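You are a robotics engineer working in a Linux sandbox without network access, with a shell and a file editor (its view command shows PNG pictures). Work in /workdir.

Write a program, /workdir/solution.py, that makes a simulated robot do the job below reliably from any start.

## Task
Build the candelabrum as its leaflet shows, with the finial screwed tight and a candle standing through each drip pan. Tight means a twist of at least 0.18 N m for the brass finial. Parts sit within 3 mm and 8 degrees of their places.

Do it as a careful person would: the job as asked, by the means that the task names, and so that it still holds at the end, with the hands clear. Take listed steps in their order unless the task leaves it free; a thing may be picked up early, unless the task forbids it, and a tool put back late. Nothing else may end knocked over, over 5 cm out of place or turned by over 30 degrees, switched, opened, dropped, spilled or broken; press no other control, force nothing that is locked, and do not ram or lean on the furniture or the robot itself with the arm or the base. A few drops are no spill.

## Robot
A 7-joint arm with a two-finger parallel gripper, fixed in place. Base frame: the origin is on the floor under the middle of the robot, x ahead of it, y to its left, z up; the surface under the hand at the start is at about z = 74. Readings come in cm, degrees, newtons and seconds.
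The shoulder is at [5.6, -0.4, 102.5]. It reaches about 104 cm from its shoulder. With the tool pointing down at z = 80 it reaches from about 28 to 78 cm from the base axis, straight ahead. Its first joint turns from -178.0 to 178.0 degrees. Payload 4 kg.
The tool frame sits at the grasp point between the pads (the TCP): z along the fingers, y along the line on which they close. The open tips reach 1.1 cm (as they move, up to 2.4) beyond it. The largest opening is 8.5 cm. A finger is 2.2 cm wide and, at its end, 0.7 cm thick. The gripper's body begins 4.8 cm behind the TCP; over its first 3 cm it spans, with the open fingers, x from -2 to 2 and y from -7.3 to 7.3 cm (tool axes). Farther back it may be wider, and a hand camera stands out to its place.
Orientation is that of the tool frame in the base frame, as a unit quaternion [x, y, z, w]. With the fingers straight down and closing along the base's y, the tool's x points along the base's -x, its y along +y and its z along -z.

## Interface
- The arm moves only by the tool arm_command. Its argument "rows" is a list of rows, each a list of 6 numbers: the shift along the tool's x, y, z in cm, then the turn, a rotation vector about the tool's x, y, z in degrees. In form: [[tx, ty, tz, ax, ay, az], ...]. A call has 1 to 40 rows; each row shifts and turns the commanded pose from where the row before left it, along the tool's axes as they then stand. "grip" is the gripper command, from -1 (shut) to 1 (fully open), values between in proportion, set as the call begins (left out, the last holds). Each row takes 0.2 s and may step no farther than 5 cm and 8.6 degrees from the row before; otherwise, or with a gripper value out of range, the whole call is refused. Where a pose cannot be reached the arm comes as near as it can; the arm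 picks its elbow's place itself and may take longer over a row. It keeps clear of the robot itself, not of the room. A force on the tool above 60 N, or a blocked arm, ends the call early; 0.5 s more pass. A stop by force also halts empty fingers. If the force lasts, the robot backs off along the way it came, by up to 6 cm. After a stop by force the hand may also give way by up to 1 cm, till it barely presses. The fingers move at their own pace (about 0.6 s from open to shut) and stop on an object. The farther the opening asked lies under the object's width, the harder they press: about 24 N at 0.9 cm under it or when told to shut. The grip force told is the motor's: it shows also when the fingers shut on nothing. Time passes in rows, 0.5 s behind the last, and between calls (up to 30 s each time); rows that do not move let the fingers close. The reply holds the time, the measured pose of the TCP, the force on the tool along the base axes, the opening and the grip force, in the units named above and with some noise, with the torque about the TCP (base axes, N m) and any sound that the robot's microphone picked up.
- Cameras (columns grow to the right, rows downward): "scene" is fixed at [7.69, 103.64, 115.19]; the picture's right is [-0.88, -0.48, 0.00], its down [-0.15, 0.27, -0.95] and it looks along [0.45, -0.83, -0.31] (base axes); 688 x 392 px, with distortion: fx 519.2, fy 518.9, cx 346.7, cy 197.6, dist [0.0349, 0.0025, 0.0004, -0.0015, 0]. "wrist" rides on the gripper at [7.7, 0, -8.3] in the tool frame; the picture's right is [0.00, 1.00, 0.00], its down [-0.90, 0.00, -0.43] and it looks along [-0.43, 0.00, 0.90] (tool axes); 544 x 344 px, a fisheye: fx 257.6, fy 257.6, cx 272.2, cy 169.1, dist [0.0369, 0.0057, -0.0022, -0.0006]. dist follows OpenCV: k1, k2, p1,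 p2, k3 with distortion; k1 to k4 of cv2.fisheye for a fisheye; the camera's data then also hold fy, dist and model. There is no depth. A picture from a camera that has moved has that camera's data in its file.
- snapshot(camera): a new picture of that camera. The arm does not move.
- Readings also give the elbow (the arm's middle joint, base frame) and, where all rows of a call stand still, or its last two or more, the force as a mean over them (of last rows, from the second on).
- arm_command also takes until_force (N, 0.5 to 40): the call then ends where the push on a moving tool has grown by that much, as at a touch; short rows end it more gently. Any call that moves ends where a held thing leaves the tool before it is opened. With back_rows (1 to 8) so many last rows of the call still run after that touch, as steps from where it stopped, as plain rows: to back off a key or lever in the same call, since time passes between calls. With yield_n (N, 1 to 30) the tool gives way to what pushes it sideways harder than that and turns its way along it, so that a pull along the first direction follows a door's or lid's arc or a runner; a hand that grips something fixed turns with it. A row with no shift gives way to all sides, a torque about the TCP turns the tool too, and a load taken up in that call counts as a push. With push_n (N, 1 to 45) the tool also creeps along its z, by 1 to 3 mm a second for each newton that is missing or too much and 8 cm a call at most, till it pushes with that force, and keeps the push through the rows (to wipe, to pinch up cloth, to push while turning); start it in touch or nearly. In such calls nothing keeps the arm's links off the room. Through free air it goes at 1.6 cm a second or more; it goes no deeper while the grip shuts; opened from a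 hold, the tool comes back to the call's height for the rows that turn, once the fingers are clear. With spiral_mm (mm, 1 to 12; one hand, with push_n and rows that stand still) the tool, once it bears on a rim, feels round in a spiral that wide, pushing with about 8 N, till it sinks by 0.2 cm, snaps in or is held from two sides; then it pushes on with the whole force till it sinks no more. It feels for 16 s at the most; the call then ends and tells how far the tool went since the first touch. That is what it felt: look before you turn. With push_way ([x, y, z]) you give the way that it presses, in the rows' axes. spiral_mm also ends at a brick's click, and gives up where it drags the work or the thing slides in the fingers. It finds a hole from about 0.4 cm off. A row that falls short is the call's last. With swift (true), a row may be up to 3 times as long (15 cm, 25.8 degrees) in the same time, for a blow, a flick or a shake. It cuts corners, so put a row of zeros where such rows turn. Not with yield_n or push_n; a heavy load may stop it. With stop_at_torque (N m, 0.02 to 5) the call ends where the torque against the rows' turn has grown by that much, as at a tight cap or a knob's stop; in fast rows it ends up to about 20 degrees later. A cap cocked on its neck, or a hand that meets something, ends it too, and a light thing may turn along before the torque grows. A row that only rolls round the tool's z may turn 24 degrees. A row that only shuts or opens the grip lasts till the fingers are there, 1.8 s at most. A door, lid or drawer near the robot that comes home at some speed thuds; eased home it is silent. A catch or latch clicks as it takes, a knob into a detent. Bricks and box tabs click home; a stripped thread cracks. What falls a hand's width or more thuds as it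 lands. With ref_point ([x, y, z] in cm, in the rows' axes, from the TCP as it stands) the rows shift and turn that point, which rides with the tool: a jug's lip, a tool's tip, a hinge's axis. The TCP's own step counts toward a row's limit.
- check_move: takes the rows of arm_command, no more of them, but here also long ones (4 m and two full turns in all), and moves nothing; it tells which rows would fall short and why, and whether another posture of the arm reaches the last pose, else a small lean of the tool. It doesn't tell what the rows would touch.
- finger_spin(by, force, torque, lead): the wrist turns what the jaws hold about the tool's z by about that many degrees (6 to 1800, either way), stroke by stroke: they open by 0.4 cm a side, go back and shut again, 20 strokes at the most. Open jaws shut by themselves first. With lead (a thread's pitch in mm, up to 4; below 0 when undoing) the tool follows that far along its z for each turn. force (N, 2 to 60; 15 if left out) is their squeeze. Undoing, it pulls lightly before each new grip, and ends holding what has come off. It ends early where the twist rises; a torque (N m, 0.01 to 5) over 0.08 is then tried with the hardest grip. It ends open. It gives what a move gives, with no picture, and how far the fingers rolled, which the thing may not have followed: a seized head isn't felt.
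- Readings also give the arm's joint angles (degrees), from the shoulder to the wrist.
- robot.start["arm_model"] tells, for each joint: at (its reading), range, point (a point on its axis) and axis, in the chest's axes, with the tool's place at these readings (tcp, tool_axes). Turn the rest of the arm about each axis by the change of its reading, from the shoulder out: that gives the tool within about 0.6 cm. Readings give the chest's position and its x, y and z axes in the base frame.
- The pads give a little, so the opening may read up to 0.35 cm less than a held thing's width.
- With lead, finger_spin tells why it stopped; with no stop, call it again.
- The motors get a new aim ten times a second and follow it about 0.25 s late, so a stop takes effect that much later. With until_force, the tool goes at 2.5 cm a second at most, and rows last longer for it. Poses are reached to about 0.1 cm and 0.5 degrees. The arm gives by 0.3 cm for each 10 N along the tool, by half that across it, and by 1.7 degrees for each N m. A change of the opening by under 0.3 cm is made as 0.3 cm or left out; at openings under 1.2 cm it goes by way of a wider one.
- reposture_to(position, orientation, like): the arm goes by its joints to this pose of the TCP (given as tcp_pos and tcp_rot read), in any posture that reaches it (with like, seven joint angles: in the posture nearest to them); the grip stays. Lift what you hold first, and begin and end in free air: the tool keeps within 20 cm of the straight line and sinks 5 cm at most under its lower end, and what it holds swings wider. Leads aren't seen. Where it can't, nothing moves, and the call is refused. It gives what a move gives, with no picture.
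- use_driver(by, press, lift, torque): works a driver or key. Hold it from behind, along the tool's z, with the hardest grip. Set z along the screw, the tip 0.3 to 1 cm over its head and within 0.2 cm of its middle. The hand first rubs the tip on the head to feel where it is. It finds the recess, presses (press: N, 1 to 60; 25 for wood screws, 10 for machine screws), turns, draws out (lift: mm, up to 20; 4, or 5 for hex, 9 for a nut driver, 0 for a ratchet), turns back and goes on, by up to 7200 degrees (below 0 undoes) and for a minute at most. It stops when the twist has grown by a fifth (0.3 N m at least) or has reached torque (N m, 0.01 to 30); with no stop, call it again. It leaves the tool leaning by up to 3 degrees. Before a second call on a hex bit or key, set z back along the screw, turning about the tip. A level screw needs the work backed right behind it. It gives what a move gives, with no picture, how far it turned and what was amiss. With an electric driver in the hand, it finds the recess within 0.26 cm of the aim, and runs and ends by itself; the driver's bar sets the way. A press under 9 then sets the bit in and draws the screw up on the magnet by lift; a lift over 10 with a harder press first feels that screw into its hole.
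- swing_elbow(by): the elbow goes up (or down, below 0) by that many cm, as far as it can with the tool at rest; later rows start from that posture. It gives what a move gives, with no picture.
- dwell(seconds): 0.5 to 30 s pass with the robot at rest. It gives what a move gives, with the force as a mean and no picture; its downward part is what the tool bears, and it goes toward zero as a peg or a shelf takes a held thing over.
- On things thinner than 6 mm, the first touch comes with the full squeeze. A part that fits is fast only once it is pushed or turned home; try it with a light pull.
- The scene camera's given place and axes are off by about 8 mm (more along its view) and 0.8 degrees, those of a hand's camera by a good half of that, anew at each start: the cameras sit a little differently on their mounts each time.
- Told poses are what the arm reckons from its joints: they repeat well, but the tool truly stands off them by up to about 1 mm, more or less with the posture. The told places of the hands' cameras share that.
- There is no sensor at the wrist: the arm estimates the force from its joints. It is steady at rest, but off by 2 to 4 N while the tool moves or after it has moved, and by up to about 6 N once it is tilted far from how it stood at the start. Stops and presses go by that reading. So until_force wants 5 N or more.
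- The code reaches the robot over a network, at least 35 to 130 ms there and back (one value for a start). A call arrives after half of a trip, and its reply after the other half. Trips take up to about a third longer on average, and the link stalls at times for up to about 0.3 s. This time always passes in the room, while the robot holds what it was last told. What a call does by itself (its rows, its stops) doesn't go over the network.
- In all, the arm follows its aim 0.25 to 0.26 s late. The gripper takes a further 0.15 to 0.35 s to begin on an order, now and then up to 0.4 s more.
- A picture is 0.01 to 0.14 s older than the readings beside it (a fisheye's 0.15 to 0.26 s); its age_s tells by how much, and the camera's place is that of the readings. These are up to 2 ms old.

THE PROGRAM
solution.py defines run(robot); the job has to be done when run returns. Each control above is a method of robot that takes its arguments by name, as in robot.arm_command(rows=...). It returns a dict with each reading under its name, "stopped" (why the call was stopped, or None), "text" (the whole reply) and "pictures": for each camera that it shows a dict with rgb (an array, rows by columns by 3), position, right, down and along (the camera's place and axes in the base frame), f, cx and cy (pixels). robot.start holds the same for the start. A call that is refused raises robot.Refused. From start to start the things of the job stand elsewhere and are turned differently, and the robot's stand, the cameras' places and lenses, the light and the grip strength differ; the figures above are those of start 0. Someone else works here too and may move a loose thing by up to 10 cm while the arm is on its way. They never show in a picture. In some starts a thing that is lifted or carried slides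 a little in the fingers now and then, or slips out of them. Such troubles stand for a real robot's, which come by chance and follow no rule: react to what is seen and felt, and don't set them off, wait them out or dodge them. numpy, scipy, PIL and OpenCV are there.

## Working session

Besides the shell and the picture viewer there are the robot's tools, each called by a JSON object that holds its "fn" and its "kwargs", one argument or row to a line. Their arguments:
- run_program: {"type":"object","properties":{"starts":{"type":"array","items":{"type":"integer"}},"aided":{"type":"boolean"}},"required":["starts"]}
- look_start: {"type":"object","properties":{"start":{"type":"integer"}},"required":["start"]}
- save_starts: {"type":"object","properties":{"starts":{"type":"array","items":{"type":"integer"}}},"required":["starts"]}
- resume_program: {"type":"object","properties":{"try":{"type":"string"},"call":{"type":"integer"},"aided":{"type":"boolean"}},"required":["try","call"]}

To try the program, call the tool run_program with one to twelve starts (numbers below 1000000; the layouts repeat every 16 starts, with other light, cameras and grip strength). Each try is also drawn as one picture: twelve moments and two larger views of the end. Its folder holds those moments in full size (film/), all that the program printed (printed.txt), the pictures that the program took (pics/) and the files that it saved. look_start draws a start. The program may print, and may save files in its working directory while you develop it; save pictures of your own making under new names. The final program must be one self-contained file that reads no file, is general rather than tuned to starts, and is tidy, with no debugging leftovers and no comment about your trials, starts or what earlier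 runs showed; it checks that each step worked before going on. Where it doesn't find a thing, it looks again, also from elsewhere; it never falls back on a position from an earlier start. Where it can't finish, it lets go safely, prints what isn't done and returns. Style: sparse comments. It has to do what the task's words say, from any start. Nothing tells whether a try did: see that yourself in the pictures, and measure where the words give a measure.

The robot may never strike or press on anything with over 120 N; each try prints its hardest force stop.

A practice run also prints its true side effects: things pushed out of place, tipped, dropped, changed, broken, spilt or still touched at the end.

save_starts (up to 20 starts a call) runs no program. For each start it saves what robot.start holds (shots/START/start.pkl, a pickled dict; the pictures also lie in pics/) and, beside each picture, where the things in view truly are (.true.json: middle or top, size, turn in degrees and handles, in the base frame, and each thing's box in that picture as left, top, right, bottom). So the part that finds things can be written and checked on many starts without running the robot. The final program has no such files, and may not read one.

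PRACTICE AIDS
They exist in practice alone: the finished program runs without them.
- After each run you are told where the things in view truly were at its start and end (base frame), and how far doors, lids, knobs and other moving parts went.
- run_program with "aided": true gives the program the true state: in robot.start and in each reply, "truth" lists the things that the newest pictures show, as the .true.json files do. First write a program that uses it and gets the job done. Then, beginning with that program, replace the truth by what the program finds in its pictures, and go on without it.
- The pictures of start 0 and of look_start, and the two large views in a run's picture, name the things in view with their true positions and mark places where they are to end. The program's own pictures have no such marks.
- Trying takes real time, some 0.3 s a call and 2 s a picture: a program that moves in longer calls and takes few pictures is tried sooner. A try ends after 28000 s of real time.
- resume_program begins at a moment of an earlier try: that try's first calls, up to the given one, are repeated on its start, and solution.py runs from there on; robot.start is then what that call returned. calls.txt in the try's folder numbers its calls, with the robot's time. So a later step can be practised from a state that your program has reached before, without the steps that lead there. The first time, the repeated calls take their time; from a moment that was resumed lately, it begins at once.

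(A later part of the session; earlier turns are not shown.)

```bash
cd /workdir/src; cat p5_plan.py p6_room.py
```

```text
# ---------------------------------------------------------------- keeping clear

HAND_BOXES = [((5.8, 0, -12.0), (10.0, 2.0, -7.3)), ((3.0, 0, -18.0), (8.7, 4.6, -12.0)), ((-5.7, 0, -12.3), (0, 1.9, -7.3))]
WRIST_RADIUS, WRIST_SPAN = 4.4, (-33.0, -7.8)
AMPLE = 3.0
AROUND_HAND = np.array([(-5.7, -7.5, -33.0), (10.0, 7.5, 2.5)]) + [[-AMPLE], [AMPLE]]
STILL = np.zeros((1, 3))


@functools.lru_cache(64)
def hand_bulk(opening):
    """The hand's boxes on its +y side, and the corners that can come nearest to a table."""
    boxes = np.array(finger_boxes(opening) + HAND_BOXES)
    corners = np.vstack([list(itertools.product(*box.T)) for box in boxes])
    rings = [circle(0, 0, z, WRIST_RADIUS, 12) for z in WRIST_SPAN]
    return boxes.astype(np.float32), np.vstack([corners, corners * [1, -1, 1], *rings])


def boxed(points, low, high):
    for axis in (2, 1, 0):
        points = points[:, (points[axis] > low[axis]) & (points[axis] < high[axis])]
    return points


def hand_gap(tool, opening, points, moves=STILL):
    """The least distance from the points to the hand, shifted from the tool pose by each of the moves."""
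    moves = np.float32(moves @ tool[:3, :3])
    local = np.float32(tool[:3, :3].T @ points.T - (tool[:3, 3] @ tool[:3, :3])[:, None])
    local = boxed(local, AROUND_HAND[0] + moves.min(0), AROUND_HAND[1] + moves.max(0))
    local = boxed((local[:, None] - moves.T[..., None]).reshape(3, -1), *AROUND_HAND)
    local[1] = np.abs(local[1])
    along = np.maximum(np.maximum(WRIST_SPAN[0] - local[2], local[2] - WRIST_SPAN[1]), 0)
    least = np.hypot(np.maximum(np.hypot(local[0], local[1]) - WRIST_RADIUS, 0), along).min(initial=AMPLE)
    for low, high in hand_bulk(round(opening, 1))[0][..., None]:
        outside = np.maximum(np.maximum(low - local, local - high), 0)
        least = min(least, np.sqrt(np.einsum('dn,dn->n', outside, outside).min(initial=AMPLE ** 2)))
    return float(least)


def lowest(tool, opening, carried=()):
    return float((np.vstack([hand_bulk(round(opening, 1))[1], *carried]) @ tool[2, :3]).min() + tool[2, 3])


def skin_of(things):
    return np.vstack([np.zeros((0, 3))] + [apply(thing.pose, thing.kind.skin) for thing in things])


def strides(start, end, step):
    """The shifts that lead straight from one pose's place to another's, the start left out."""
    way = end[:3, 3] - start[:3, 3]
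    count = int(np.linalg.norm(way) / step) + 1
    return np.arange(1, count + 1)[:, None] / count * way


class Space:
    """All that stands in the way, as points."""

    def __init__(self, bench, things):
        self.points = np.vstack([bench.clutter, skin_of(things)])
        self.tree = cKDTree(self.points)
        self.tall = self.points[self.points[:, 2] > TABLE + 8][::3]

    def hand(self, tool, opening, moves=STILL):
        return min(hand_gap(tool, opening, self.points, moves), lowest(tool, opening) + moves[:, 2].min() - TABLE)

    def part(self, points):
        return min(self.tree.query(points, distance_upper_bound=2.0)[0].min(), points[:, 2].min() - TABLE, 2.0)

    def links(self, joint_places):
        least = joint_places[[3, 5], 2].min() - TABLE
        for a, b in (joint_places[[1, 3]], joint_places[[3, 5]]):
            t = np.clip((self.tall - a) @ (b - a) / ((b - a) @ (b - a)), 0, 1)
            least = np.linalg.norm(self.tall - a - t[:, None] * (b - a), axis=1).min(initial=least)
        return least - 6.5

    def along(self, path, opening, carried=None, step=2.0):
        """The least gap while the tool shifts from pose to pose, the first left out."""
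        least = AMPLE
        for start, end in zip(path, path[1:]):
            moves = strides(start, end, step)
            if least > 0.15:
                least = min(least, self.hand(start, opening, moves))
            if least > 0.15 and carried is not None:
                least = min(least, self.part((apply(start, carried) + moves[:, None]).reshape(-1, 3)))
        return least


def crowding(distance, least=0.25):
    return np.inf if distance < least else 0.6 / distance - 0.6 / AMPLE


def cost_of(option):
    return option[0]


# ---------------------------------------------------------------- choosing grasps

TURNS = np.arange(0, 360, 15)
LEANS = np.arange(-180, 180, 10)
BITES = ((1.4, 0, 0), (0.9, 0, 0.5), (0.85, 0.3, 0.9), (0.85, -0.3, 0.9), (0.6, 0.45, 2), (0.6, -0.45, 2))
THIN_BITES = [(depth, aside, shallow + off) for aside, off in ((0, 0), (0.4, 0.4), (-0.4, 0.4), (0.75, 1.5), (-0.75, 1.5))
              for depth, shallow in ((0.9, 0), (0.65, 0.3), (0.45, 1.2), (0.3, 3.5))]
FLAT_BITES = ((0.35, 0, 0), (0.1, 0, 0.5), (0.1, 0.5, 1), (0.1, -0.5, 1), (0.05, 0.9, 2), (0.05, -0.9, 2))


class Handle:
    """A place to pinch a part by, across a frame's z axis. A spare one only serves to move the part about the table."""

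    def __init__(self, frame, width, bites=BITES, turning=0.0, spare=False):
        self.frame, self.width, self.centre, self.spare = frame, width, frame[:3, 3], spare
        styles = np.array([[turn(x=180) @ turn(y=lean) @ shift(aside, 0, depth - tip_reach(width))
                            for depth, aside, _ in bites] for lean in LEANS])
        self.styles = np.array([turn(z=a) for a in TURNS]) @ styles[:, :, None]
        leaning = (np.minimum(np.abs(LEANS), 100) / 70) ** 2 + 0.7 * (LEANS < 0)
        self.costs = (np.ones(len(LEANS)) if spare else leaning)[:, None, None] + np.array(bites)[:, 2:] + turning + 0 * TURNS

    def watching(self, point):
        """Makes the grasps dearer in which the camera cannot see a point of the part."""
        spots = (inverse(self.frame @ self.styles) @ np.r_[point, 1])[..., :3]
        rays = (spots - CAMERA[:3, 3]).reshape(-1, 3)
        sights = unit(rays) @ CAMERA[:3, :3]
        hidden = (finger_screen(round(self.width, 1)).depth(CAMERA[:3, 3], rays) < 1) | (np.abs(sights[:, :2]) > (0.75, 0.55)).any(1)
        hidden |= np.linalg.norm(np.cross(unit(rays), CAMERA[:3, 3]), axis=1) < self.width / 2
        self.costs = self.costs + 1.5 * hidden.reshape(self.costs.shape)
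        return self

    def phase(self, thing):
        """What to add to the turns so that, on a lying handle, one of them closes level."""
        up = thing.pose[2, :3] @ self.frame[:3, :3]
        lying = abs(up[2]) < 0.87 and np.isfinite(self.costs).all()
        return int(lying) * ((round(bearing(up)) + 7) % 15 - 7)

    def grasps(self, phase):
        """Tool poses in the part's frame by lean, bite and turn."""
        return self.frame @ turn(z=phase) @ self.styles


def stretch(x, z, slope, width, bites=THIN_BITES):
    return Handle(shift(x, 0, z) @ turn(y=90 - slope), width, bites, spare=True)


HANDLES = {
    STEM: [Handle(shift(z=4.2), 4.95, BITES[:2])],
    HUB: [Handle(shift(z=1.9), 5.8)],
    ARM: [Handle(shift(CUP, 0, 2.5), 2.88, turning=6 * np.cos(np.radians(TURNS)) ** 2).watching((1.0, 0, 0.5)),
          stretch(3.5, -0.25, -42, 0.9), stretch(4.4, -1.0, -33, 1.0), stretch(2.8, 0.35, -38, 1.0),
          stretch(5.5, -1.4, -8, 1.1, THIN_BITES[:12]),
          Handle(shift(z=-1.3), 0.85, FLAT_BITES, turning=np.where(TURNS % 90, np.inf, 1.0), spare=True)],
    CROWN: [Handle(shift(z=2.65), 5.1)],
    FINIAL: [Handle(shift(z=2.1), 2.75),
             Handle(shift(z=2.2) @ turn(x=90), 4.4, turning=np.where(TURNS % 180, np.inf, 3.0), spare=True)],
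    PAN: [Handle(shift(z=1.7), 5.55)],
    CANDLE: [Handle(shift(z=8.8), 2.06), *(Handle(shift(z=z), 2.06, spare=True) for z in (5.3, 2.0))]}


class Goal:
    """Where a part is to go, on a host or else on the table, and for how many cm it slides down to get there.
    From within the last bit of that way it needs no more guiding."""

    def __init__(self, kind, local, slide=0.0, last_bit=1.0, host=None):
        self.kind, self.local, self.slide, self.last_bit, self.host = kind, local, slide, last_bit, host
        self.screwed = kind is FINIAL and host is not None
        self.fold = kind.fold or len(TURNS)

    @property
    def place(self):
        return self.host.pose @ self.local if self.host else self.local

    def raised(self, T, height):
        return pose(height * (self.host.pose[:3, 2] if self.host else UP)) @ T


class Plan:
    """A grasp with its way in, for the sake of a goal."""

    def __init__(self, cost, thing, handle, hold, opening, back, lift, goal):
        self.cost, self.thing, self.handle, self.hold = cost, thing, handle, hold
        self.opening, self.back, self.lift, self.goal = opening, back, lift, goal


def lift_path(tool, lift, back):
    """The poses by which a part is taken up and, if it was reached from the side, drawn out."""
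    lifted = pose(lift) @ tool
    return [tool, lifted] + [lifted @ shift(z=-back)] * (back > 5)


def over_table(tools, width):
    return (tools[..., 2, :3] @ hand_bulk(round(width, 1))[1].T).min(-1) + tools[..., 2, 3] > TABLE + 0.12


class Planner:
    def __init__(self, kinematics, space, ceiling, notes, shunned):
        self.kinematics, self.space, self.ceiling, self.notes, self.shunned = kinematics, space, ceiling, notes, shunned

    def recall(self, method, *arguments):
        """Works out a result only once."""
        key = (method.__name__, *(a.round(1).tobytes() if isinstance(a, np.ndarray) else a for a in arguments))
        if key not in self.notes:
            self.notes[key] = method(*arguments)
        return self.notes[key]

    def above(self, tool, opening, carried=()):
        """The pose over the given one at which the hand and its load clear all loose things."""
        high = raised(tool, max(self.ceiling - lowest(tool, opening, carried), 0))
        arm = self.kinematics
        wrist = high[:3, 3] - arm.hand * high[:3, 2] - arm.shoulder
        out = np.linalg.norm(wrist[:2])
        most = np.sqrt(max((0.975 * (arm.upper + arm.fore)) ** 2 - wrist[2] ** 2, 1))
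        return pose(-unit(wrist * [1, 1, 0]) * max(out - most, 0)) @ high

    def clear(self, start, end, opening, carried):
        """Whether the arm can go straight by its joints from one posture to another."""
        places, _, tools = self.kinematics.forward(np.linspace(start, end, int(np.abs(end - start).max() / 4) + 2))
        floor = min(self.ceiling, lowest(tools[0], opening, carried)) - 2.5
        for joint_places, tool in zip(places[1:], tools[1:]):
            room = min([self.space.hand(tool, opening), *(self.space.part(apply(tool, part)) for part in carried)])
            if room < 1.5 or lowest(tool, opening, carried) < floor or self.space.links(joint_places) < 0:
                return False
        return np.linalg.norm((tools[:, :3, 3] - self.kinematics.shoulder)[:, :2], axis=1).min() > 20

    def ease(self, tools, possible, rise):
        """How awkward it is for the arm to come down to each of the possible poses."""
        costs = np.full(possible.shape, np.inf)
        if possible.any():
            tools = tools[possible]
            costs[possible] = self.kinematics.through(tools, shift(z=rise) @ tools)[1].min(1)
            costs[possible] += 6 * tools[:, 2, 1] ** 2 + 0.5 * (1 + tools[:, 2, 2])
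        return costs

    def postures(self, stations, near=0):
        """Joint angles at the first station that suit going on through the others, the best first."""
        joints, costs = (values[0] for values in self.kinematics.through(*stations))
        costs = costs + np.abs(joints - near).max(1) / 150
        last = self.kinematics.postures(stations[-1])[0][0]
        for k in np.argsort(costs):
            if np.isfinite(costs[k]) and self.space.links(self.kinematics.forward(last[[k]])[0][0]) > 0:
                yield joints[k]

    def reaches(self, *stations):
        return next(self.postures(stations), None) is not None

    def taking(self, thing, handle):
        """What each of a handle's grasps costs apart from the things around."""
        tools = thing.pose @ handle.grasps(handle.phase(thing))
        possible = over_table(tools, handle.width) & np.isfinite(handle.costs)
        costs = handle.costs + self.ease(tools[:, 1], possible.any(1), 5)[:, None]
        for failed in self.shunned:
            apart = np.abs(tools - failed)
            turned, moved = apart[..., :3, :3].max((-1, -2)), apart[..., :3, 3].max(-1)
            costs = costs + 2.0 * ((turned < 0.4) & (moved < 2)) + 1.5 * (moved < 1)
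        return np.float32(np.where(possible, costs, np.inf))

    def putting(self, goal, handle, phase):
        tools = goal.place @ handle.grasps(phase)
        possible = over_table(tools, handle.width) & ~(goal.screwed & (tools[..., 2, 2] > -0.99))
        if goal.screwed:
            possible &= np.linalg.norm(tools[..., :2, 3] - goal.place[:2, 3], axis=-1) < 0.1
        # With the hand nearly level the camera sees a hole edge-on.
        costs = self.ease(tools[:, 1], possible.any(1), goal.slide + 2) + 8 * bool(goal.host) * ramp(tools[:, 1, :, 2, 2], -0.5, -0.26)
        return np.float32(np.where(possible, costs[:, None], np.inf))

    def lift(self, thing):
        """The first shift of a part that is taken up: upwards, and away from whatever it touches."""
        own = skin_of([thing])
        distance, nearest = self.space.tree.query(own, distance_upper_bound=0.35)
        away = unit(own[distance < 1] - self.space.points[nearest[distance < 1]]).sum(0) / ((distance < 1).sum() + 1)
        if thing.kind in (STEM, HUB, CROWN) and thing.bottom > TABLE + 4:
            return max(ROD_TOP + 1 - thing.bottom, 2.5) * UP
        return 4.0 * UP if thing.kind in (CANDLE, ARM) and thing.tilt < 25 else 2.5 * UP + 2.0 * away * [1, 1, 0]

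    def pick_cost(self, thing, width, tool):
        """How tight it is to take a part by this tool pose, with the opening and the way in that suit."""
        own = skin_of([thing])
        for opening, extra, least in ((width + 1.6, 0, 0.6), (width + 0.9, 1, 0.3)):
            room = hand_gap(tool, opening, self.space.points)
            if room > least and hand_gap(tool, opening, own, -np.outer((0, 1.5, 3), tool[:3, 2])) > 0.2:
                break
        else:
            return np.inf, None, None
        carried = apply(inverse(tool), own[::2])
        for back in (5.0, 11.0, 17.0):
            before = tool @ shift(z=-back)
            way_in = self.space.along([tool, before], opening)
            if way_in < 0.3:
                break
            high = self.above(before, opening)
            way_in = min(way_in, self.space.along([before, high], opening, step=3) - 0.5)
            if way_in < 0.3:
                continue
            out = lift_path(tool, self.recall(self.lift, thing), back)
            way_out = min(self.space.along(out[:2], width, carried, 20),
                          self.space.along([*out[1:], self.above(out[-1], width, [carried])], width, carried, 4.1))
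            if way_out > 0.3 and self.reaches(high, before, tool):
                cost = extra + (back - 5) / 6 + crowding(min(room, way_in + 0.5)) + 0.5 * crowding(way_out)
                return cost + 0.3 * crowding(lowest(tool, width) - TABLE, 0.1), opening, back
        return np.inf, None, None

    def place_cost(self, goal, width, tool, grace=0.0):
        room = min(self.space.hand(tool, width), self.space.hand(tool, width + 1.2)) + grace
        if room < 0.12:
            return np.inf
        entry, away = raised(tool, goal.slide + 1), tool @ shift(z=-5)
        high = self.above(entry, width, [apply(inverse(tool) @ goal.place, goal.kind.hull)])
        room = min(room + 0.2, self.space.along([tool, entry, high], width) + grace)
        if room < 0.3 or not self.reaches(high, entry, tool):
            return np.inf
        return crowding(min(room, self.space.along([tool, away, self.above(away, width + 1.2)], width + 1.2) + grace))

    def placing(self, goal, width, hold, joints):
        """The best pose at a goal for a part that is held, with its cost."""
        places = np.array([goal.place @ turn(z=a) for a in TURNS[::len(TURNS) // goal.fold]])
        tools = raised(places @ inverse(hold), 0 if goal.host else 0.3)
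        postures, awkward = self.kinematics.postures(tools)
        costs = self.ease(tools, ~(goal.screwed & (tools[:, 2, 2] > -0.99)), goal.slide + 2)
        costs += np.min(np.abs(postures - joints).max(-1) / 150 + np.isinf(awkward) * 9, axis=1)
        best = (np.inf, None)
        for k in np.argsort(costs):
            if costs[k] < best[0]:
                best = min(best, (costs[k] + self.place_cost(goal, width, tools[k], 0.1), places[k]), key=cost_of)
        return best

    def options(self, thing, handle, goal):
        """The grasps of a handle by their least possible costs, each with the ways of putting the part down by it."""
        phase = handle.phase(thing)
        grasps, taking = handle.grasps(phase), self.recall(self.taking, thing, handle)
        putting = self.recall(self.putting, goal, handle, phase) if goal else np.zeros(taking.shape)
        fold = goal.fold if goal and not handle.spare else 1
        turns = (np.arange(len(TURNS))[:, None] + np.arange(fold) * len(TURNS) // fold) % len(TURNS)
        least = taking + putting[..., turns].min(-1)
        order = np.argsort(least, axis=None)[:np.isfinite(least).sum()]
        for lean, bite, a in zip(*np.unravel_index(order, least.shape)):
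            yield least[lean, bite, a], taking[lean, bite, a], handle, grasps[lean, bite], a, putting[lean, bite], turns[a]

    def best(self, thing, goal=None):
        """The cheapest way to take a part up and, given a goal, to bring it there; or None."""
        handles = [handle for handle in HANDLES[thing.kind] if not (handle.spare and goal and goal.host)]
        options = heapq.merge(*(self.options(thing, handle, goal) for handle in handles), key=cost_of)
        best, bound = None, np.inf
        for least, cost, handle, grasps, a, putting, turns in itertools.islice(options, 3000):
            if least + 0.8 > bound:
                break
            tight, opening, back = self.recall(self.pick_cost, thing, handle.width, thing.pose @ grasps[a])
            for b in turns[np.argsort(putting[turns])]:
                total = cost + tight + putting[b]
                if total + 0.4 >= bound:
                    break
                total += self.recall(self.place_cost, goal, handle.width, goal.place @ grasps[b]) if goal else 0
                if total < bound:
                    bound = total
                    best = Plan(total, thing, handle, inverse(grasps[a]), opening, back, self.recall(self.lift, thing), goal)
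        return best


# ---------------------------------------------------------------- getting about

class Workplace:
    """What is known of the bench and the things on it, and how to get about and look."""

    def __init__(self, robot):
        self.hand = Hand(robot)
        self.arm = self.hand.kinematics
        self.bench = Bench.unknown()
        self.base = Thing(BASE)
        self.view = self.held = self.hold = self.grasped = self.handle = None
        self.things, self.way_out, self.shunned = [], [], []
        scene = robot.start['pictures']['scene']
        eye, along = np.array(scene['position']), np.array(scene['along'])
        self.middle = eye + along * (TABLE + 8 - eye[2]) / min(along[2], -0.1)

    def members(self, *without):
        return [member for thing in self.things for member in thing.group if member not in without]

    def planner(self, *without, besides=(), notes=None):
        things = [*self.members(*without), *besides]
        tops = [apply(thing.pose, thing.kind.hull)[:, 2].max() for thing in things]
        ceiling = max([ROD_TOP, *tops]) + 2.5
        return Planner(self.arm, Space(self.bench, things), ceiling, {} if notes is None else notes, self.shunned)

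    @property
    def load(self):
        return [apply(self.hold, self.held.kind.skin[::2])] if self.held else []

    def look(self):
        view = self.view = self.hand.look()
        if self.held:
            self.held.pose = view.tool @ self.hold
            view.load = Thing(self.held.kind, self.held.pose)
        return view

    def go(self, target, pace=2.5, **options):
        stopped = self.hand.move(target, pace, **options)
        if stopped:
            raise Trouble(f'the hand was stopped on its way: {stopped}')

    def route(self, planner, end, lift, stride):
        """Joint angles to pass so that the tool follows an arc over everything, or None if that is not clear."""
        arm, start, opening, load = self.arm, self.hand.joints, self.hand.opening, self.load
        a, b = (arm.tool_at(joints)[:3, 3] - arm.shoulder for joints in (start, end))
        swept = (bearing(b) - bearing(a) + 180) % 360 - 180
        count = int(np.abs(end - start).max() / stride) + 1 + (lift > 0)
        way = [start]
        for t in np.arange(1, count) / count:
            out, up = (1 - t) * np.array([np.hypot(*a[:2]), a[2]]) + t * np.array([np.hypot(*b[:2]), b[2]])
            place = arm.shoulder + heading(bearing(a) + t * swept) * out + UP * (up + lift)
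            joints = start + t * (end - start)
            for _ in range(3):
                joints = arm.bend(joints, place)
                place = place + UP * max(planner.ceiling + lift - lowest(arm.tool_at(joints), opening, load), 0)
            way.append(joints)
        way.append(end)
        return way[1:] if all(planner.clear(*leg, opening, load) for leg in zip(way, way[1:])) else None

    def withdraw(self):
        while self.way_out:
            self.go(self.way_out.pop(0), 1.0)

    def rise(self, planner):
        self.withdraw()
        high = planner.above(self.hand.tool, self.hand.opening, self.load)
        if gap(high, self.hand.tool)[0] > 0.5:
            self.go(high)

    def travel(self, stations):
        """Rises over everything and goes to the first station, in a posture that suits the others too."""
        planner = self.planner()
        self.rise(planner)
        for posture in itertools.islice(planner.postures(stations, self.hand.joints), 4):
            for end in self.arm.refine([posture], stations[0]):
                ways = (self.route(planner, end, *style) for style in ((0, 80), (2, 50), (6, 35), (12, 25), (20, 18)))
                way = next(filter(None, ways), [])
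                try:
                    stopped = next(filter(None, map(self.hand.swing, way)), None)
                except Refusal:
                    continue
                if stopped:
                    raise Trouble(f'the arm was stopped on its way: {stopped}')
                if way:
                    return
        raise Refusal('there is no clear way to a pose')

    def lookout(self, turned, out, height, pitch):
        way = heading(bearing(self.middle - self.arm.shoulder) + turned)
        axes = axes_from(way * np.sin(np.radians(pitch)) - UP * np.cos(np.radians(pitch)), way)
        return pose(self.arm.shoulder * [1, 1, 0] + way * out + UP * (TABLE + height), axes)

    def view_from(self, tools):
        views = []
        for tool in tools:
            try:
                self.travel([tool])
            except Refusal:
                continue
            views.append(self.look())
        return views

    def views_of(self, point, sides=(-70, 0, 70)):
        """Close views of a place from several sides."""
        planner, tools = self.planner(), []
        opening, load = self.hand.opening, self.load
        way = bearing(point - self.arm.shoulder)
        for side in sides:
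            options = []
            for pitch, swing, extra in itertools.product((0, 12, 24, 36, 48, 60), (0, -15, 15, -30, 30), (0, 8)):
                aside = heading(way + side * 0.5 + swing)
                frame = pose(axes=axes_from(aside * np.sin(np.radians(pitch)) - UP * np.cos(np.radians(pitch)), aside)) @ turn(z=-side * 0.5)
                ray = frame[:3, :3] @ CAMERA[:3, :3] @ (0, -0.1, 1)
                rise = planner.ceiling + 0.5 + extra - lowest(frame, opening, load) + apply(frame, CAMERA[:3, 3])[2] - point[2]
                tool = pose(point + ray * rise / ray[2] - apply(frame, CAMERA[:3, 3])) @ frame
                options.append((abs(swing) / 15 + abs(pitch - 12 - abs(side) / 3) / 20 + extra / 5, tool))
            costs = self.arm.postures([tool for _, tool in options])[1].min(1) + [cost for cost, _ in options]
            ranked = (options[k][1] for k in np.argsort(costs) if np.isfinite(costs[k]))
            tools += itertools.islice((tool for tool in ranked if planner.space.hand(tool, opening) > 2.5), 1)
        return self.view_from(sorted(tools, key=lambda tool: gap(tool, tools[0])[1],
                                     reverse=bool(tools) and gap(tools[-1], self.hand.tool)[1] < gap(tools[0], self.hand.tool)[1]))

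    def sweep(self, offset=0):
        inner = [self.lookout(turned + offset, 40, 32, 15) for turned in (-52, -26, 0, 26, 52)]
        outer = [self.lookout(turned + offset, 62, 33, 35) for turned in (42, 21, 0, -21, -42)]
        order = 1 if np.cross(self.middle - self.arm.shoulder, self.hand.tool[:3, 3] - self.arm.shoulder)[2] < 0 else -1
        return self.view_from(inner[::order] + outer[::order])
```

```bash
cd /workdir/src; cat p7_stock.py; sed -n 1,330p p8_job.py
```

```text
# ---------------------------------------------------------------- keeping track of the parts

KIT = {BASE: 1, RACK: 1, STEM: 1, CROWN: 1, CANDLE: 4, HUB: 1, PAN: 4, ARM: 4, FINIAL: 1}
GOOD, FAIR, POOR = 0.5, 0.45, 0.33


class Stock(Workplace):
    """Knows where every part is, and notices when one is no longer there."""

    disorders, backdrop = (TIDY,), np.zeros((0, 3))

    def lacking(self, kind):
        if kind is BASE:
            return int(self.base.quality < POOR)
        return KIT[kind] - sum(thing.kind is kind for thing in [*self.members(), self.held] if thing)

    def complete(self):
        return not any(self.lacking(kind) for kind in KIT)

    def others(self, thing):
        return [other for other in self.things if other is not thing]

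    def forget(self, thing):
        thing.quality = 0.0
        if thing is not self.base:
            self.things = self.others(thing)

    def check(self, views):
        """Forgets the things that do not show where they were, and returns those places."""
        leads = []
        for thing in list(self.things):
            near = [view for view in views if view.shows(thing) and np.linalg.norm(view.eye - thing.centre) < 45]
            near = sorted(near, key=lambda view: np.linalg.norm(view.eye - thing.centre))[:4]
            twin, thorough = thing.copy(thing.pose), len(near) > 2
            # One partial view can mislead about a large thing, so it may only confirm its place.
            movable = thorough or thing.kind not in FIXTURES
            if refit(twin, near, self.others(thing), 0.3, (3, 2)) < GOOD and movable:
                refit(twin, near, self.others(thing), 0.3, (7, 4, 2.5, 2))
            if not any(len(edges.local) > 0.5 * edges.whole for edges in twin.matches):
                continue
            if twin.quality < (FAIR if thorough and thing is self.base else POOR):
                self.forget(thing)
                leads.append(thing.centre)
            elif twin.quality > GOOD and movable and (thorough or np.linalg.norm(twin.centre - thing.centre) > 0.3):
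                thing.put(twin.pose)
        return leads

    def watch(self):
        view = self.look()
        leads = self.check([view])
        if leads:
            raise Trouble('something is no longer where it was', leads)
        return view

    def plausible(self, thing):
        """Whether a match rests on the table or on a known thing, and not amid what stood there from the first."""
        own = skin_of([thing])
        support = min(abs(thing.bottom - TABLE), cKDTree(skin_of(self.members())).query(own)[0].min())
        amid = np.linalg.norm((self.backdrop - thing.centre)[:, :2], axis=1).min(initial=9) < 1
        on_its_wick = thing.kind is CANDLE and thing.tilt > 150
        return support < 0.8 and thing.bottom > TABLE - 0.8 and not amid and not on_its_wick

    def discover(self, kind, views, middle, reach, disorders):
        """Adds what the views show of the lacking parts of a kind; returns the places of doubtful matches."""
        like = self.base if kind is BASE else Thing(kind)
        while self.lacking(kind):
            found = [thing for disorder in disorders
                     for thing in find(like, views, self.others(like), self.bench, middle, reach, self.lacking(kind), disorder)
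                     if self.plausible(thing)]
            found.sort(key=lambda thing: -thing.quality)
            if not found or found[0].quality < GOOD:
                return [thing.centre for thing in found[:self.lacking(kind)] if thing.quality > 0.2]
            if kind is BASE:
                self.base.put(found[0].pose)
                self.base.quality = found[0].quality
                self.things = [self.base, *self.others(self.base)]
            for thing in found:
                if self.lacking(kind) and thing.quality >= GOOD and (kind is RACK or not overlaps(thing, self.things)):
                    self.things.append(thing)
        return []

    def review(self, views, middle, reach):
        """Brings what is known up to date with the views; returns the places that want a closer look."""
        before = self.check(views)
        known = [thing for thing in self.things if thing.quality]
        leads = [place for kind in KIT for place in self.discover(kind, views, middle, reach, (TIDY,) if kind in FIXTURES else self.disorders)]
        if FALLEN in self.disorders:
            leads += [place for kind in KIT if kind not in FIXTURES for place in self.discover(kind, views, middle, reach, (PERCHED,))]
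        self.bench.survey_clutter([thing for thing in self.things if thing not in known])
        return before + leads

    def survey(self, offset):
        views = self.sweep(offset)
        if self.hand.wood is None:
            self.hand.wood = np.median([view.wood for view in views], axis=0)
        for view in views:
            view.wood = self.hand.wood
        self.bench = Bench(views, self.middle)
        self.bench.survey_clutter(self.things)
        if not self.things:
            views = views + self.meet_base(views)
            self.bench.survey_clutter(self.things)
        return self.review(views, self.middle, 75)

    def meet_base(self, views):
        """Finds the base and, by close views of it, the camera's true place."""
        for guess in find(self.base, views, [], self.bench, self.middle, 50)[:2]:
            close = self.views_of(guess.centre + 4 * UP)
            for base in find(self.base, close, [], self.bench, guess.centre, 16)[:1]:
                calibrate(self.hand.lens, base, close, [])
                seen = [view for view in views if refit(base.copy(base.pose), [view], [], 0.3, (3, 2)) > POOR]
                if calibrate(self.hand.lens, base, close + seen, []) > 0.62:
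                    self.base, self.things, base.quality = base, [base], quality(base)
                    return close
        self.hand.lens.error = np.eye(4)
        raise Trouble('the marble base was not found')

    def take_stock(self, leads=(), sweeps=2):
        """Looks till every part is accounted for: first at the given places, then all over the bench."""
        leads = list(leads)
        for sweep in range(sweeps + 1):
            visited = []
            while leads and len(visited) < 6 and not self.complete():
                place = leads.pop(0)
                if all(np.linalg.norm((place - other)[:2]) > 6 for other in visited):
                    visited.append(place)
                    leads += self.review(self.views_of(place), place, 30)
            if self.complete() or sweep == sweeps:
                break
            leads = self.survey(13 * sweep)
        if self.complete() and FALLEN not in self.disorders:
            self.backdrop = self.bench.cells[ndimage.binary_erosion(self.bench.heights > 0, iterations=3)]
        self.disorders = (TIDY, FALLEN)

    def free_spots(self, planner, near, count=3):
        """Bare places on the table within easy reach."""
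        cells = self.bench.cells[::2, ::2].reshape(-1, 3)
        out = np.linalg.norm((cells - self.arm.shoulder)[:, :2], axis=1)
        cells = cells[(out > 36) & (out < 68) & self.bench.inside(cells, 8)]
        room = cKDTree(planner.space.points[:, :2]).query(cells[:, :2])[0]
        room = np.minimum(room, np.linalg.norm((cells - self.base.centre)[:, :2], axis=1) - 14)
        merit = np.minimum(room, 13) - np.linalg.norm(cells - near, axis=1) / 12 - 2 * ~self.bench.inside(cells, 14)
        merit -= np.abs(np.linalg.norm((cells - self.arm.shoulder)[:, :2], axis=1) - 55) / 8
        spots = []
        for k in np.argsort(-merit):
            if len(spots) < count and room[k] > 4 and all(np.linalg.norm(cells[k] - spot) > 10 for spot in spots):
                spots.append(cells[k])
        return spots


# ---------------------------------------------------------------- deciding what to move

REGRASP = 11.0
PAN_SEAT = shift(CUP, 0, 3.1)


def parking(kind, attitude, spot):
    place = pose((spot - apply(attitude, kind.shape.middle)) * [1, 1, 0]) @ attitude
    return Goal(kind, raised(place, TABLE - apply(place, kind.hull)[:, 2].min()))


def parkings(thing, spot):
    """Ways to put a part down at a spot: upright or so that it turns over, on its side, and as it is turned now."""
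    kind = thing.kind
    if kind is ARM:
        turning, lying = [turn(x=20), turn(x=-20)], ARM_SIDES
    else:
        turning = [np.eye(4)] * (kind is not CANDLE)
        lying = [turn(y=72) if kind is PAN else settled(kind, turn(y=90))]
    present = [pose(axes=thing.pose[:3, :3])] * (kind is ARM or 15 < thing.tilt < 165)
    return [[parking(kind, turn(z=yaw) @ attitude, spot) for attitude in attitudes
             for yaw in range(0, 360, 360 if attitude[2, 2] > 0.99 else 30)] for attitudes in (turning, lying, present)]


class Foresight(Stock):
    in_the_way = None

    def from_base(self, thing):
        return np.linalg.norm((thing.centre - self.base.centre)[:2])

    def choose(self, goals):
        """The next move towards filling the goals, which are all of one kind; None if no such part can be grasped."""
        kind = goals[0].kind
        things = [thing for thing in self.things if thing.kind is kind]
        if not things or self.lacking(BASE):
            raise Trouble(f'the {(BASE if things else kind).name} was not found')
        urgent = self.threatened(goals) if kind is ARM else []
        plans = (self.cheapest([thing], goals) if thing.kind is kind else self.detour(self.planner(thing), thing, [])[1] for thing in urgent)
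        return next(filter(None, plans), None) or self.cheapest(things, goals)

    def threatened(self, goals):
        """The loose parts that could hardly be taken up once the goals are filled."""
        later = [Thing(ARM, goal.place) for goal in goals]
        later += [Thing(PAN, arm.pose @ PAN_SEAT) for arm in [*later, *self.base.riders] if arm.kind is ARM]
        near = [thing for thing in self.things if thing.kind not in (*FIXTURES, CANDLE) and self.from_base(thing) < 25]
        plans = [self.planner(thing, besides=later).best(thing) for thing in near]
        return [thing for thing, plan in zip(near, plans) if not plan or plan.cost > 6]

    def clearing(self, things):
        """A plan that takes away a loose part next to one of the things."""
        near = [(np.linalg.norm(other.centre - thing.centre), other) for thing in things for other in self.others(thing)]
        plans = (self.detour(self.planner(other), other, [])[1] for distance, other in sorted(near, key=cost_of)
                 if distance < 12 and other.kind not in FIXTURES)
        return next(filter(None, plans), None)

    def uncovering(self, things):
        """Picks out a built-in arm without which one of the things could be grasped, and plans the first move to take it out."""
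        if not any(rider.kind is FINIAL for rider in self.base.riders):
            arms = [rider for rider in self.base.riders if rider.kind is ARM]
            self.in_the_way = next((arm for arm in arms for thing in things if self.planner(thing, arm).best(thing)), None)
        return self.undoing()

    def undoing(self):
        """A plan that takes off the arm that is in the way, or first the crown that holds it down."""
        if self.in_the_way not in self.base.riders:
            return None
        part = next((rider for rider in self.base.riders if rider.kind is CROWN), self.in_the_way)
        plan = self.detour(self.planner(part), part, [])[1]
        if plan:
            self.base.riders.remove(part)
            self.things.append(part)
        return plan

    def dragging(self, thing):
        """How the shut fingertips can get a part into the open, bearing on it or else pushing it from behind; or None."""
        planner, own, balance = self.planner(thing), skin_of([thing]), apply(thing.pose, thing.kind.balance)
        space, ground = planner.space, cKDTree(planner.space.points[:, :2])

        def rubbing(way):
            return (space.tree.query(own + way, distance_upper_bound=0.4)[0] < 1).sum()

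        def accessible(tool, back):
            path = [tool, tool, raised(tool, 1), raised(tool, 1) @ shift(z=-back)]
            high = planner.above(path[-1], 0)
            return min(space.along([*path[1:], high], 0), hand_gap(tool, 0, space.points)) > 0.4 and planner.reaches(high, path[-1], tool)

        def touches(points):
            options = [(abs(lean) / 15 + np.linalg.norm(point - balance) / 1.5,
                        pose(point) @ turn(z=yaw) @ turn(x=180) @ turn(y=lean) @ shift(np.sign(lean), 0, -tip_reach(0)))
                       for point in points for yaw in range(0, 360, 20) for lean in range(-60, 61, 20)]
            return [(tool, back) for _, tool in sorted(options, key=cost_of) for back in (3, 15)
                    if all(gap(tool, tried)[0] > 1 for tried in self.shunned) and accessible(tool, back)]

        def behind(way):
            point = balance + unit(way) * (((own - balance) @ unit(way)).min() - 1.6)
            return [(tool, back) for tool, back in touches([np.r_[point[:2], TABLE + 0.45]])
                    if hand_gap(tool, 0, own) > 0.2 and tool[:3, 2] @ unit(way) > -0.35]

        ways = [way for length in (4, 9) for way in length * circle(0, 0, 0, 1, 16) if self.bench.inside(thing.centre + way, 5)
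                and max(rubbing(t * way) for t in np.linspace(0.1, 1, 10)) <= rubbing(0) + 5]
        ways = sorted(ways, key=lambda way: -np.minimum(ground.query((own + way)[:, :2])[0], 8).mean())[:12]
        around = np.linalg.norm(np.vstack([own, balance])[:, None, :2] - own[:, :2], axis=-1) < 1.35
        heights = (around * own[:, 2]).max(1)
        on_top = touches([*spread(own[heights[:-1] < own[:, 2] + 0.12], 7)] + [np.r_[balance[:2], heights[-1]]] * int(around[-1].any()))
        rolls = thing.kind is not ARM and 20 < thing.tilt < 160
        for bearing_down, way in itertools.product((not rolls, rolls), ways):
            for tool, back in on_top if bearing_down else behind(way):
                if space.along([tool, pose(way) @ tool], 0) > 0.3 and accessible(pose(way) @ tool, back):
                    return thing, tool, back, way, bearing_down
        return None

    def cheapest(self, things, goals):
        """A plan for one of the things: first a better lie for any that needs one, else straight to a goal."""
        notes = {}
        planners = [self.planner(thing, notes=notes) for thing in things]
        plans = [[planner.best(thing, goal) for goal in goals] for thing, planner in zip(things, planners)]
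        costs = np.array([[plan.cost if plan else 99 for plan in row] for row in plans])
        pairs = list(zip(*linear_sum_assignment(np.minimum(costs, REGRASP + costs / 50))))
        for i, j in pairs:
            if costs[i, j] > REGRASP:
                cost, plan = self.detour(planners[i], things[i], goals if costs[i].min() > REGRASP else [goals[j]])
                if cost < costs[i, j]:
                    return plan
        direct = [plans[i][j] for i, j in pairs if plans[i][j]] or [plan for row in plans for plan in row if plan]
        return min(direct, key=lambda plan: plan.cost + min(self.from_base(plan.thing), 30) / 4, default=None)

    def detour(self, planner, thing, goals):
        """The best plan that puts a part down elsewhere, with its cost all the way to a goal."""
        kind = thing.kind
        if not planner.best(thing):
            return np.inf, None

        @functools.cache
        def lying_at(parked):
            return Thing(kind, parking(kind, settled(kind, parked.place), apply(parked.place, kind.shape.middle)).place)

        @functools.cache
        def onward(parked, last=False):
            plans = (planner.best(lying_at(parked), goal) for goal in (turning if last else goals or [None]))
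            return min((plan.cost + (onward(plan.goal) + 2 if last else 0) for plan in plans if plan), default=np.inf)

        for spot in self.free_spots(planner, thing.centre):
            turning, lying, present = parkings(thing, spot)
            orders = (lying, turning, present) if kind is ARM else (turning, lying, present)
            for last, targets in itertools.product((False, True), orders):
                plans = list(filter(None, (planner.best(thing, goal) for goal in targets)))
                options = [(plan.cost + onward(plan.goal, last) + 2, plan) for plan in plans[::1 + last]]
                if any(np.isfinite(cost) for cost, _ in options):
                    return min(options, key=cost_of)
        return np.inf, None


# ---------------------------------------------------------------- handling parts

SLIDE = np.array([0.35, 0.35, 5.0, 5.0])
PEGGED, ENTERED = (ARM, CANDLE), 1.5


class Handling(Foresight):
    misheld = False

    def holding(self):
        return abs(self.hand.opening - self.handle.width) < 0.6 and self.hand.reading['grasp_force'] > 8

    def fit_in_hand(self, view, hold):
        twin = Thing(self.held.kind, view.tool @ hold)
        axes = axes_from(twin.pose[:3, :3] @ self.handle.frame[:3, 2], view.tool[:3, 1])
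        twin.allow([0.04, 0.025, 0.025, 0.4, 0.2, 1.0], axes, apply(twin.pose, self.handle.centre))
        fit([twin], [view], self.things)
        twin.quality = quality(twin)
        return twin

    def slid(self, slides):
        """The holds after slides: two shifts along the pads, a swivel between them and a roll, each in units of SLIDE."""
        centre, axis = apply(self.grasped, self.handle.centre), self.grasped[:3, :3] @ self.handle.frame[:3, 2]
        aside, along, swivel, roll = (slides * SLIDE).T[..., None]
        turns = Rotation.from_rotvec(swivel * [0, 1, 0], degrees=True)
        turns = turns * Rotation.from_rotvec(roll * axis * bool(self.held.kind.fold), degrees=True)
        moves = np.tile(np.eye(4), (len(slides), 1, 1))
        moves[:, :3, :3], moves[:, :3, 3] = turns.as_matrix(), centre - turns.apply(centre) + aside * [1, 0, 0] + along * [0, 0, 1]
        return moves @ self.grasped

    def likely_slides(self, view, scope):
        """The slides that best bring the held part's outline onto edges."""
        edges = Edges(Thing(self.held.kind, view.tool @ self.grasped), view, self.members(), 2)
        layers = np.dstack([view.rgb.astype(np.float32), view.material(self.held.kind.sheen)])
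        rng = np.random.default_rng(0)
        slides = 1.2 * scope * rng.normal(size=(1, 4000, 4))
        for blur, step in ((2.0, 0.25), (1.2, 0.15), (0.7, 0.08), (0.7, 0.04), (0.7, 0)):
            places = view.tool @ self.slid(slides.reshape(-1, 4))
            pixels = view.project(edges.local @ places[:, :3, :3].transpose(0, 2, 1) + places[:, None, :3, 3])
            soft = cv2.GaussianBlur(layers, (0, 0), blur)
            inner, outer = (sample(soft, pixels + side * (0.5 + blur) * edges.across) for side in (-1, 1))
            slope = np.linalg.norm((inner - outer)[..., :3], axis=-1) / np.sqrt((inner + outer)[..., :3].mean(-1) / 2 + 20)
            merit = (np.minimum(slope / 4, 1) ** 0.7 * np.maximum(1 + 1.5 * (inner - outer)[..., 3] * edges.rim, 0.3)).sum(1)
            merit = np.log(merit + 0.1).reshape(slides.shape[:2]) - 0.015 * ((slides / scope) ** 2).sum(-1)
            if blur == 2.0:
                best = slides[0, np.argsort(-merit[0])[:150]]
                best = np.array([slide for k, slide in enumerate(best) if (np.linalg.norm(best[:k] - slide, axis=1) > 0.6).all()][:10])
            else:
                best = slides[np.arange(len(slides)), merit.argmax(1)]
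            slides = best[:, None] + step * rng.normal(size=(len(best), 100, 4)) * (np.arange(100) > 0)[:, None]
        return best

    def refit_held(self, view):
        """Finds how the part sits in the fingers: as it was taken, unless it clearly shows to have slid."""
        load, view.load = view.load, None
        steady = self.fit_in_hand(view, self.grasped)
        options = [(steady.quality + 0.07, steady)]
        for scope, enough in ((np.ones(4), 0.85), (np.array([1.5, 1.5, 5, 1.5]), 0.42)):
            if max(options, key=cost_of)[0] < enough:
                slides = self.likely_slides(view, scope)
                for slide, hold in zip(slides, self.slid(slides)):
                    twin = self.fit_in_hand(view, hold)
                    options.append((twin.quality - min(0.012 * slide @ slide, 0.12), twin))
        best, view.load = max(options, key=cost_of)[1], load
        if best.quality > 0.25:
            self.hold = inverse(view.tool) @ best.pose
            self.held.pose = load.pose = best.pose
        return best.quality

    def pick(self, plan):
        hand, thing = self.hand, plan.thing
        planned, others = thing.pose, self.others(thing)

        def grasp(back=0.0):
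            return thing.pose @ inverse(plan.hold) @ shift(z=-back)

        self.shunned.append(grasp())
        self.travel([self.planner().above(grasp(plan.back), plan.opening), grasp(plan.back), grasp()])
        hand.grip(plan.opening)
        high = self.watch()
        refit(thing, [high], others, 0.2, (3, 2))
        self.go(grasp(plan.back))
        self.way_out = [grasp(plan.back)]
        self.go(grasp(5.0), 1.5)
        if refit(thing, [high, self.watch()], others, 0.3, (5, 3, 2)) < POOR or gap(planned, thing.pose)[0] > 1.5:
            self.forget(thing)
            raise Trouble(f'the {thing.kind.name} does not lie as it seemed to', [thing.centre])
        self.go(grasp(3.5), 1.0)
        if hand.move(grasp(), 0.4, until_force=9) and gap(hand.tool, grasp())[0] > 0.35:
            self.forget(thing)
            raise Trouble(f'the fingers met something on their way to the {thing.kind.name}', [thing.centre])
        hand.grip(0)
        self.things, self.held, self.handle, self.hold = others, thing, plan.handle, inverse(hand.tool) @ thing.pose
        self.hold[1, 3] -= apply(self.hold, plan.handle.centre)[1]
        self.grasped = self.hold
        if not self.holding():
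            self.held = None
            hand.grip(plan.opening)
            raise Trouble(f'the fingers missed the {thing.kind.name}', [thing.centre])
        self.way_out, self.misheld = lift_path(hand.tool, plan.lift, plan.back)[1:], False
        self.withdraw()

    def drag(self, thing, tool, back, way, bearing_down):
        hand, before = self.hand, raised(tool, 1) @ shift(z=-back)
        self.shunned.append(tool)
        self.travel([self.planner().above(before, 0), before, tool])
        self.watch()
        hand.grip(0)
        self.go(before)
        self.way_out = [before]
        self.go(raised(tool, 1), 0.4, until_force=9)
        hand.move(raised(tool, -0.9 * bearing_down), 0.1, until_force=6)
        if bearing_down:
            hand.press([pose(move) @ hand.tool for move in strides(tool, pose(way) @ tool, 0.4)])
        else:
            hand.move(pose(way) @ hand.tool, 0.25, until_force=12)
        self.way_out = [raised(hand.tool, 1), raised(hand.tool, 1) @ shift(z=-back)]
        self.forget(thing)
        raise Trouble(f'the {thing.kind.name} lay too tight to be grasped', [thing.centre + way])

    def make_room(self, kind):
        """Draws a part that cannot be grasped into the open, or else returns a plan that takes away what is in the way."""
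        things = [thing for thing in self.things if thing.kind is kind]
        plan = self.clearing(things) or self.uncovering(things) if len(self.shunned) > 1 else None
        move = None if plan else next(filter(None, (self.dragging(thing) for thing in things if thing.bottom < TABLE + 4)), None)
        if move:
            self.drag(*move)
        plan = plan or self.clearing(things) or self.uncovering(things)
        if not plan:
            for thing in things:
                self.forget(thing)
            raise Trouble(f'there is no way to grasp the {kind.name}', [thing.centre for thing in things])
        return plan

    def aim(self, goal, height, near):
        """The tool pose that holds the part so high over its place, turned as little from near as its symmetry allows."""
        place = goal.place
        spin = bearing((inverse(place) @ near)[:3, 0])
        if goal.kind.fold:
            spin = round(spin * goal.kind.fold / 360) * 360 / goal.kind.fold
        return goal.raised(place @ turn(z=spin), height) @ inverse(self.hold)

    def height_over(self, goal):
        return (self.hand.tool @ self.hold)[2, 3] - goal.place[2, 3]

    def vantage(self, goal, near):
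        """A pose beside the way in from which the camera sees past the part to its place."""
        if not goal.host:
            return self.aim(goal, 3, near)
        planner, opening = self.planner(), self.hand.opening
        entry = self.aim(goal, goal.slide + 1.8, near)
        mouth = goal.place[:3, 3] + UP * goal.slide * (goal.kind is not ARM)
        rim = np.vstack([circle(*mouth, 2.0, 8), circle(*mouth - 2 * UP, 2.0, 8)])
        options = [(9.0, entry)]
        for way in [0 * UP] + [out * heading(a) for out in (3, 5.5, 8) for a in range(0, 360, 30)]:
            tool = pose(way) @ entry
            view = self.view.moved_to(tool)
            unseen = ~view.lens.covers(view.project(rim), 25) | view.hidden(rim, [Thing(goal.kind, tool @ self.hold)])
            options.append((6 * unseen.mean() + np.linalg.norm(way) / 8 + np.linalg.norm(view.eye - mouth) / 10, tool))
        for _, tool in sorted(options, key=cost_of):
            high = planner.above(tool, opening, self.load)
            if planner.space.along([high, tool, entry], opening, self.load[0]) > 0.8 and planner.reaches(high, tool, entry):
                return tool
        return entry

    def refit_base(self, views):
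        refit(self.base, views, self.others(self.base), 0.2, (4, 2.5, 2))
        self.base.quality = max(self.base.quality, GOOD)

    def sight(self, goal):
        """Looks at the part in the fingers and at its place."""
        view = self.look()
        if not self.holding():
            raise Trouble(f'the {goal.kind.name} left the fingers')
        if self.refit_held(view) < 0.25 and goal.host:
            self.misheld = True
```

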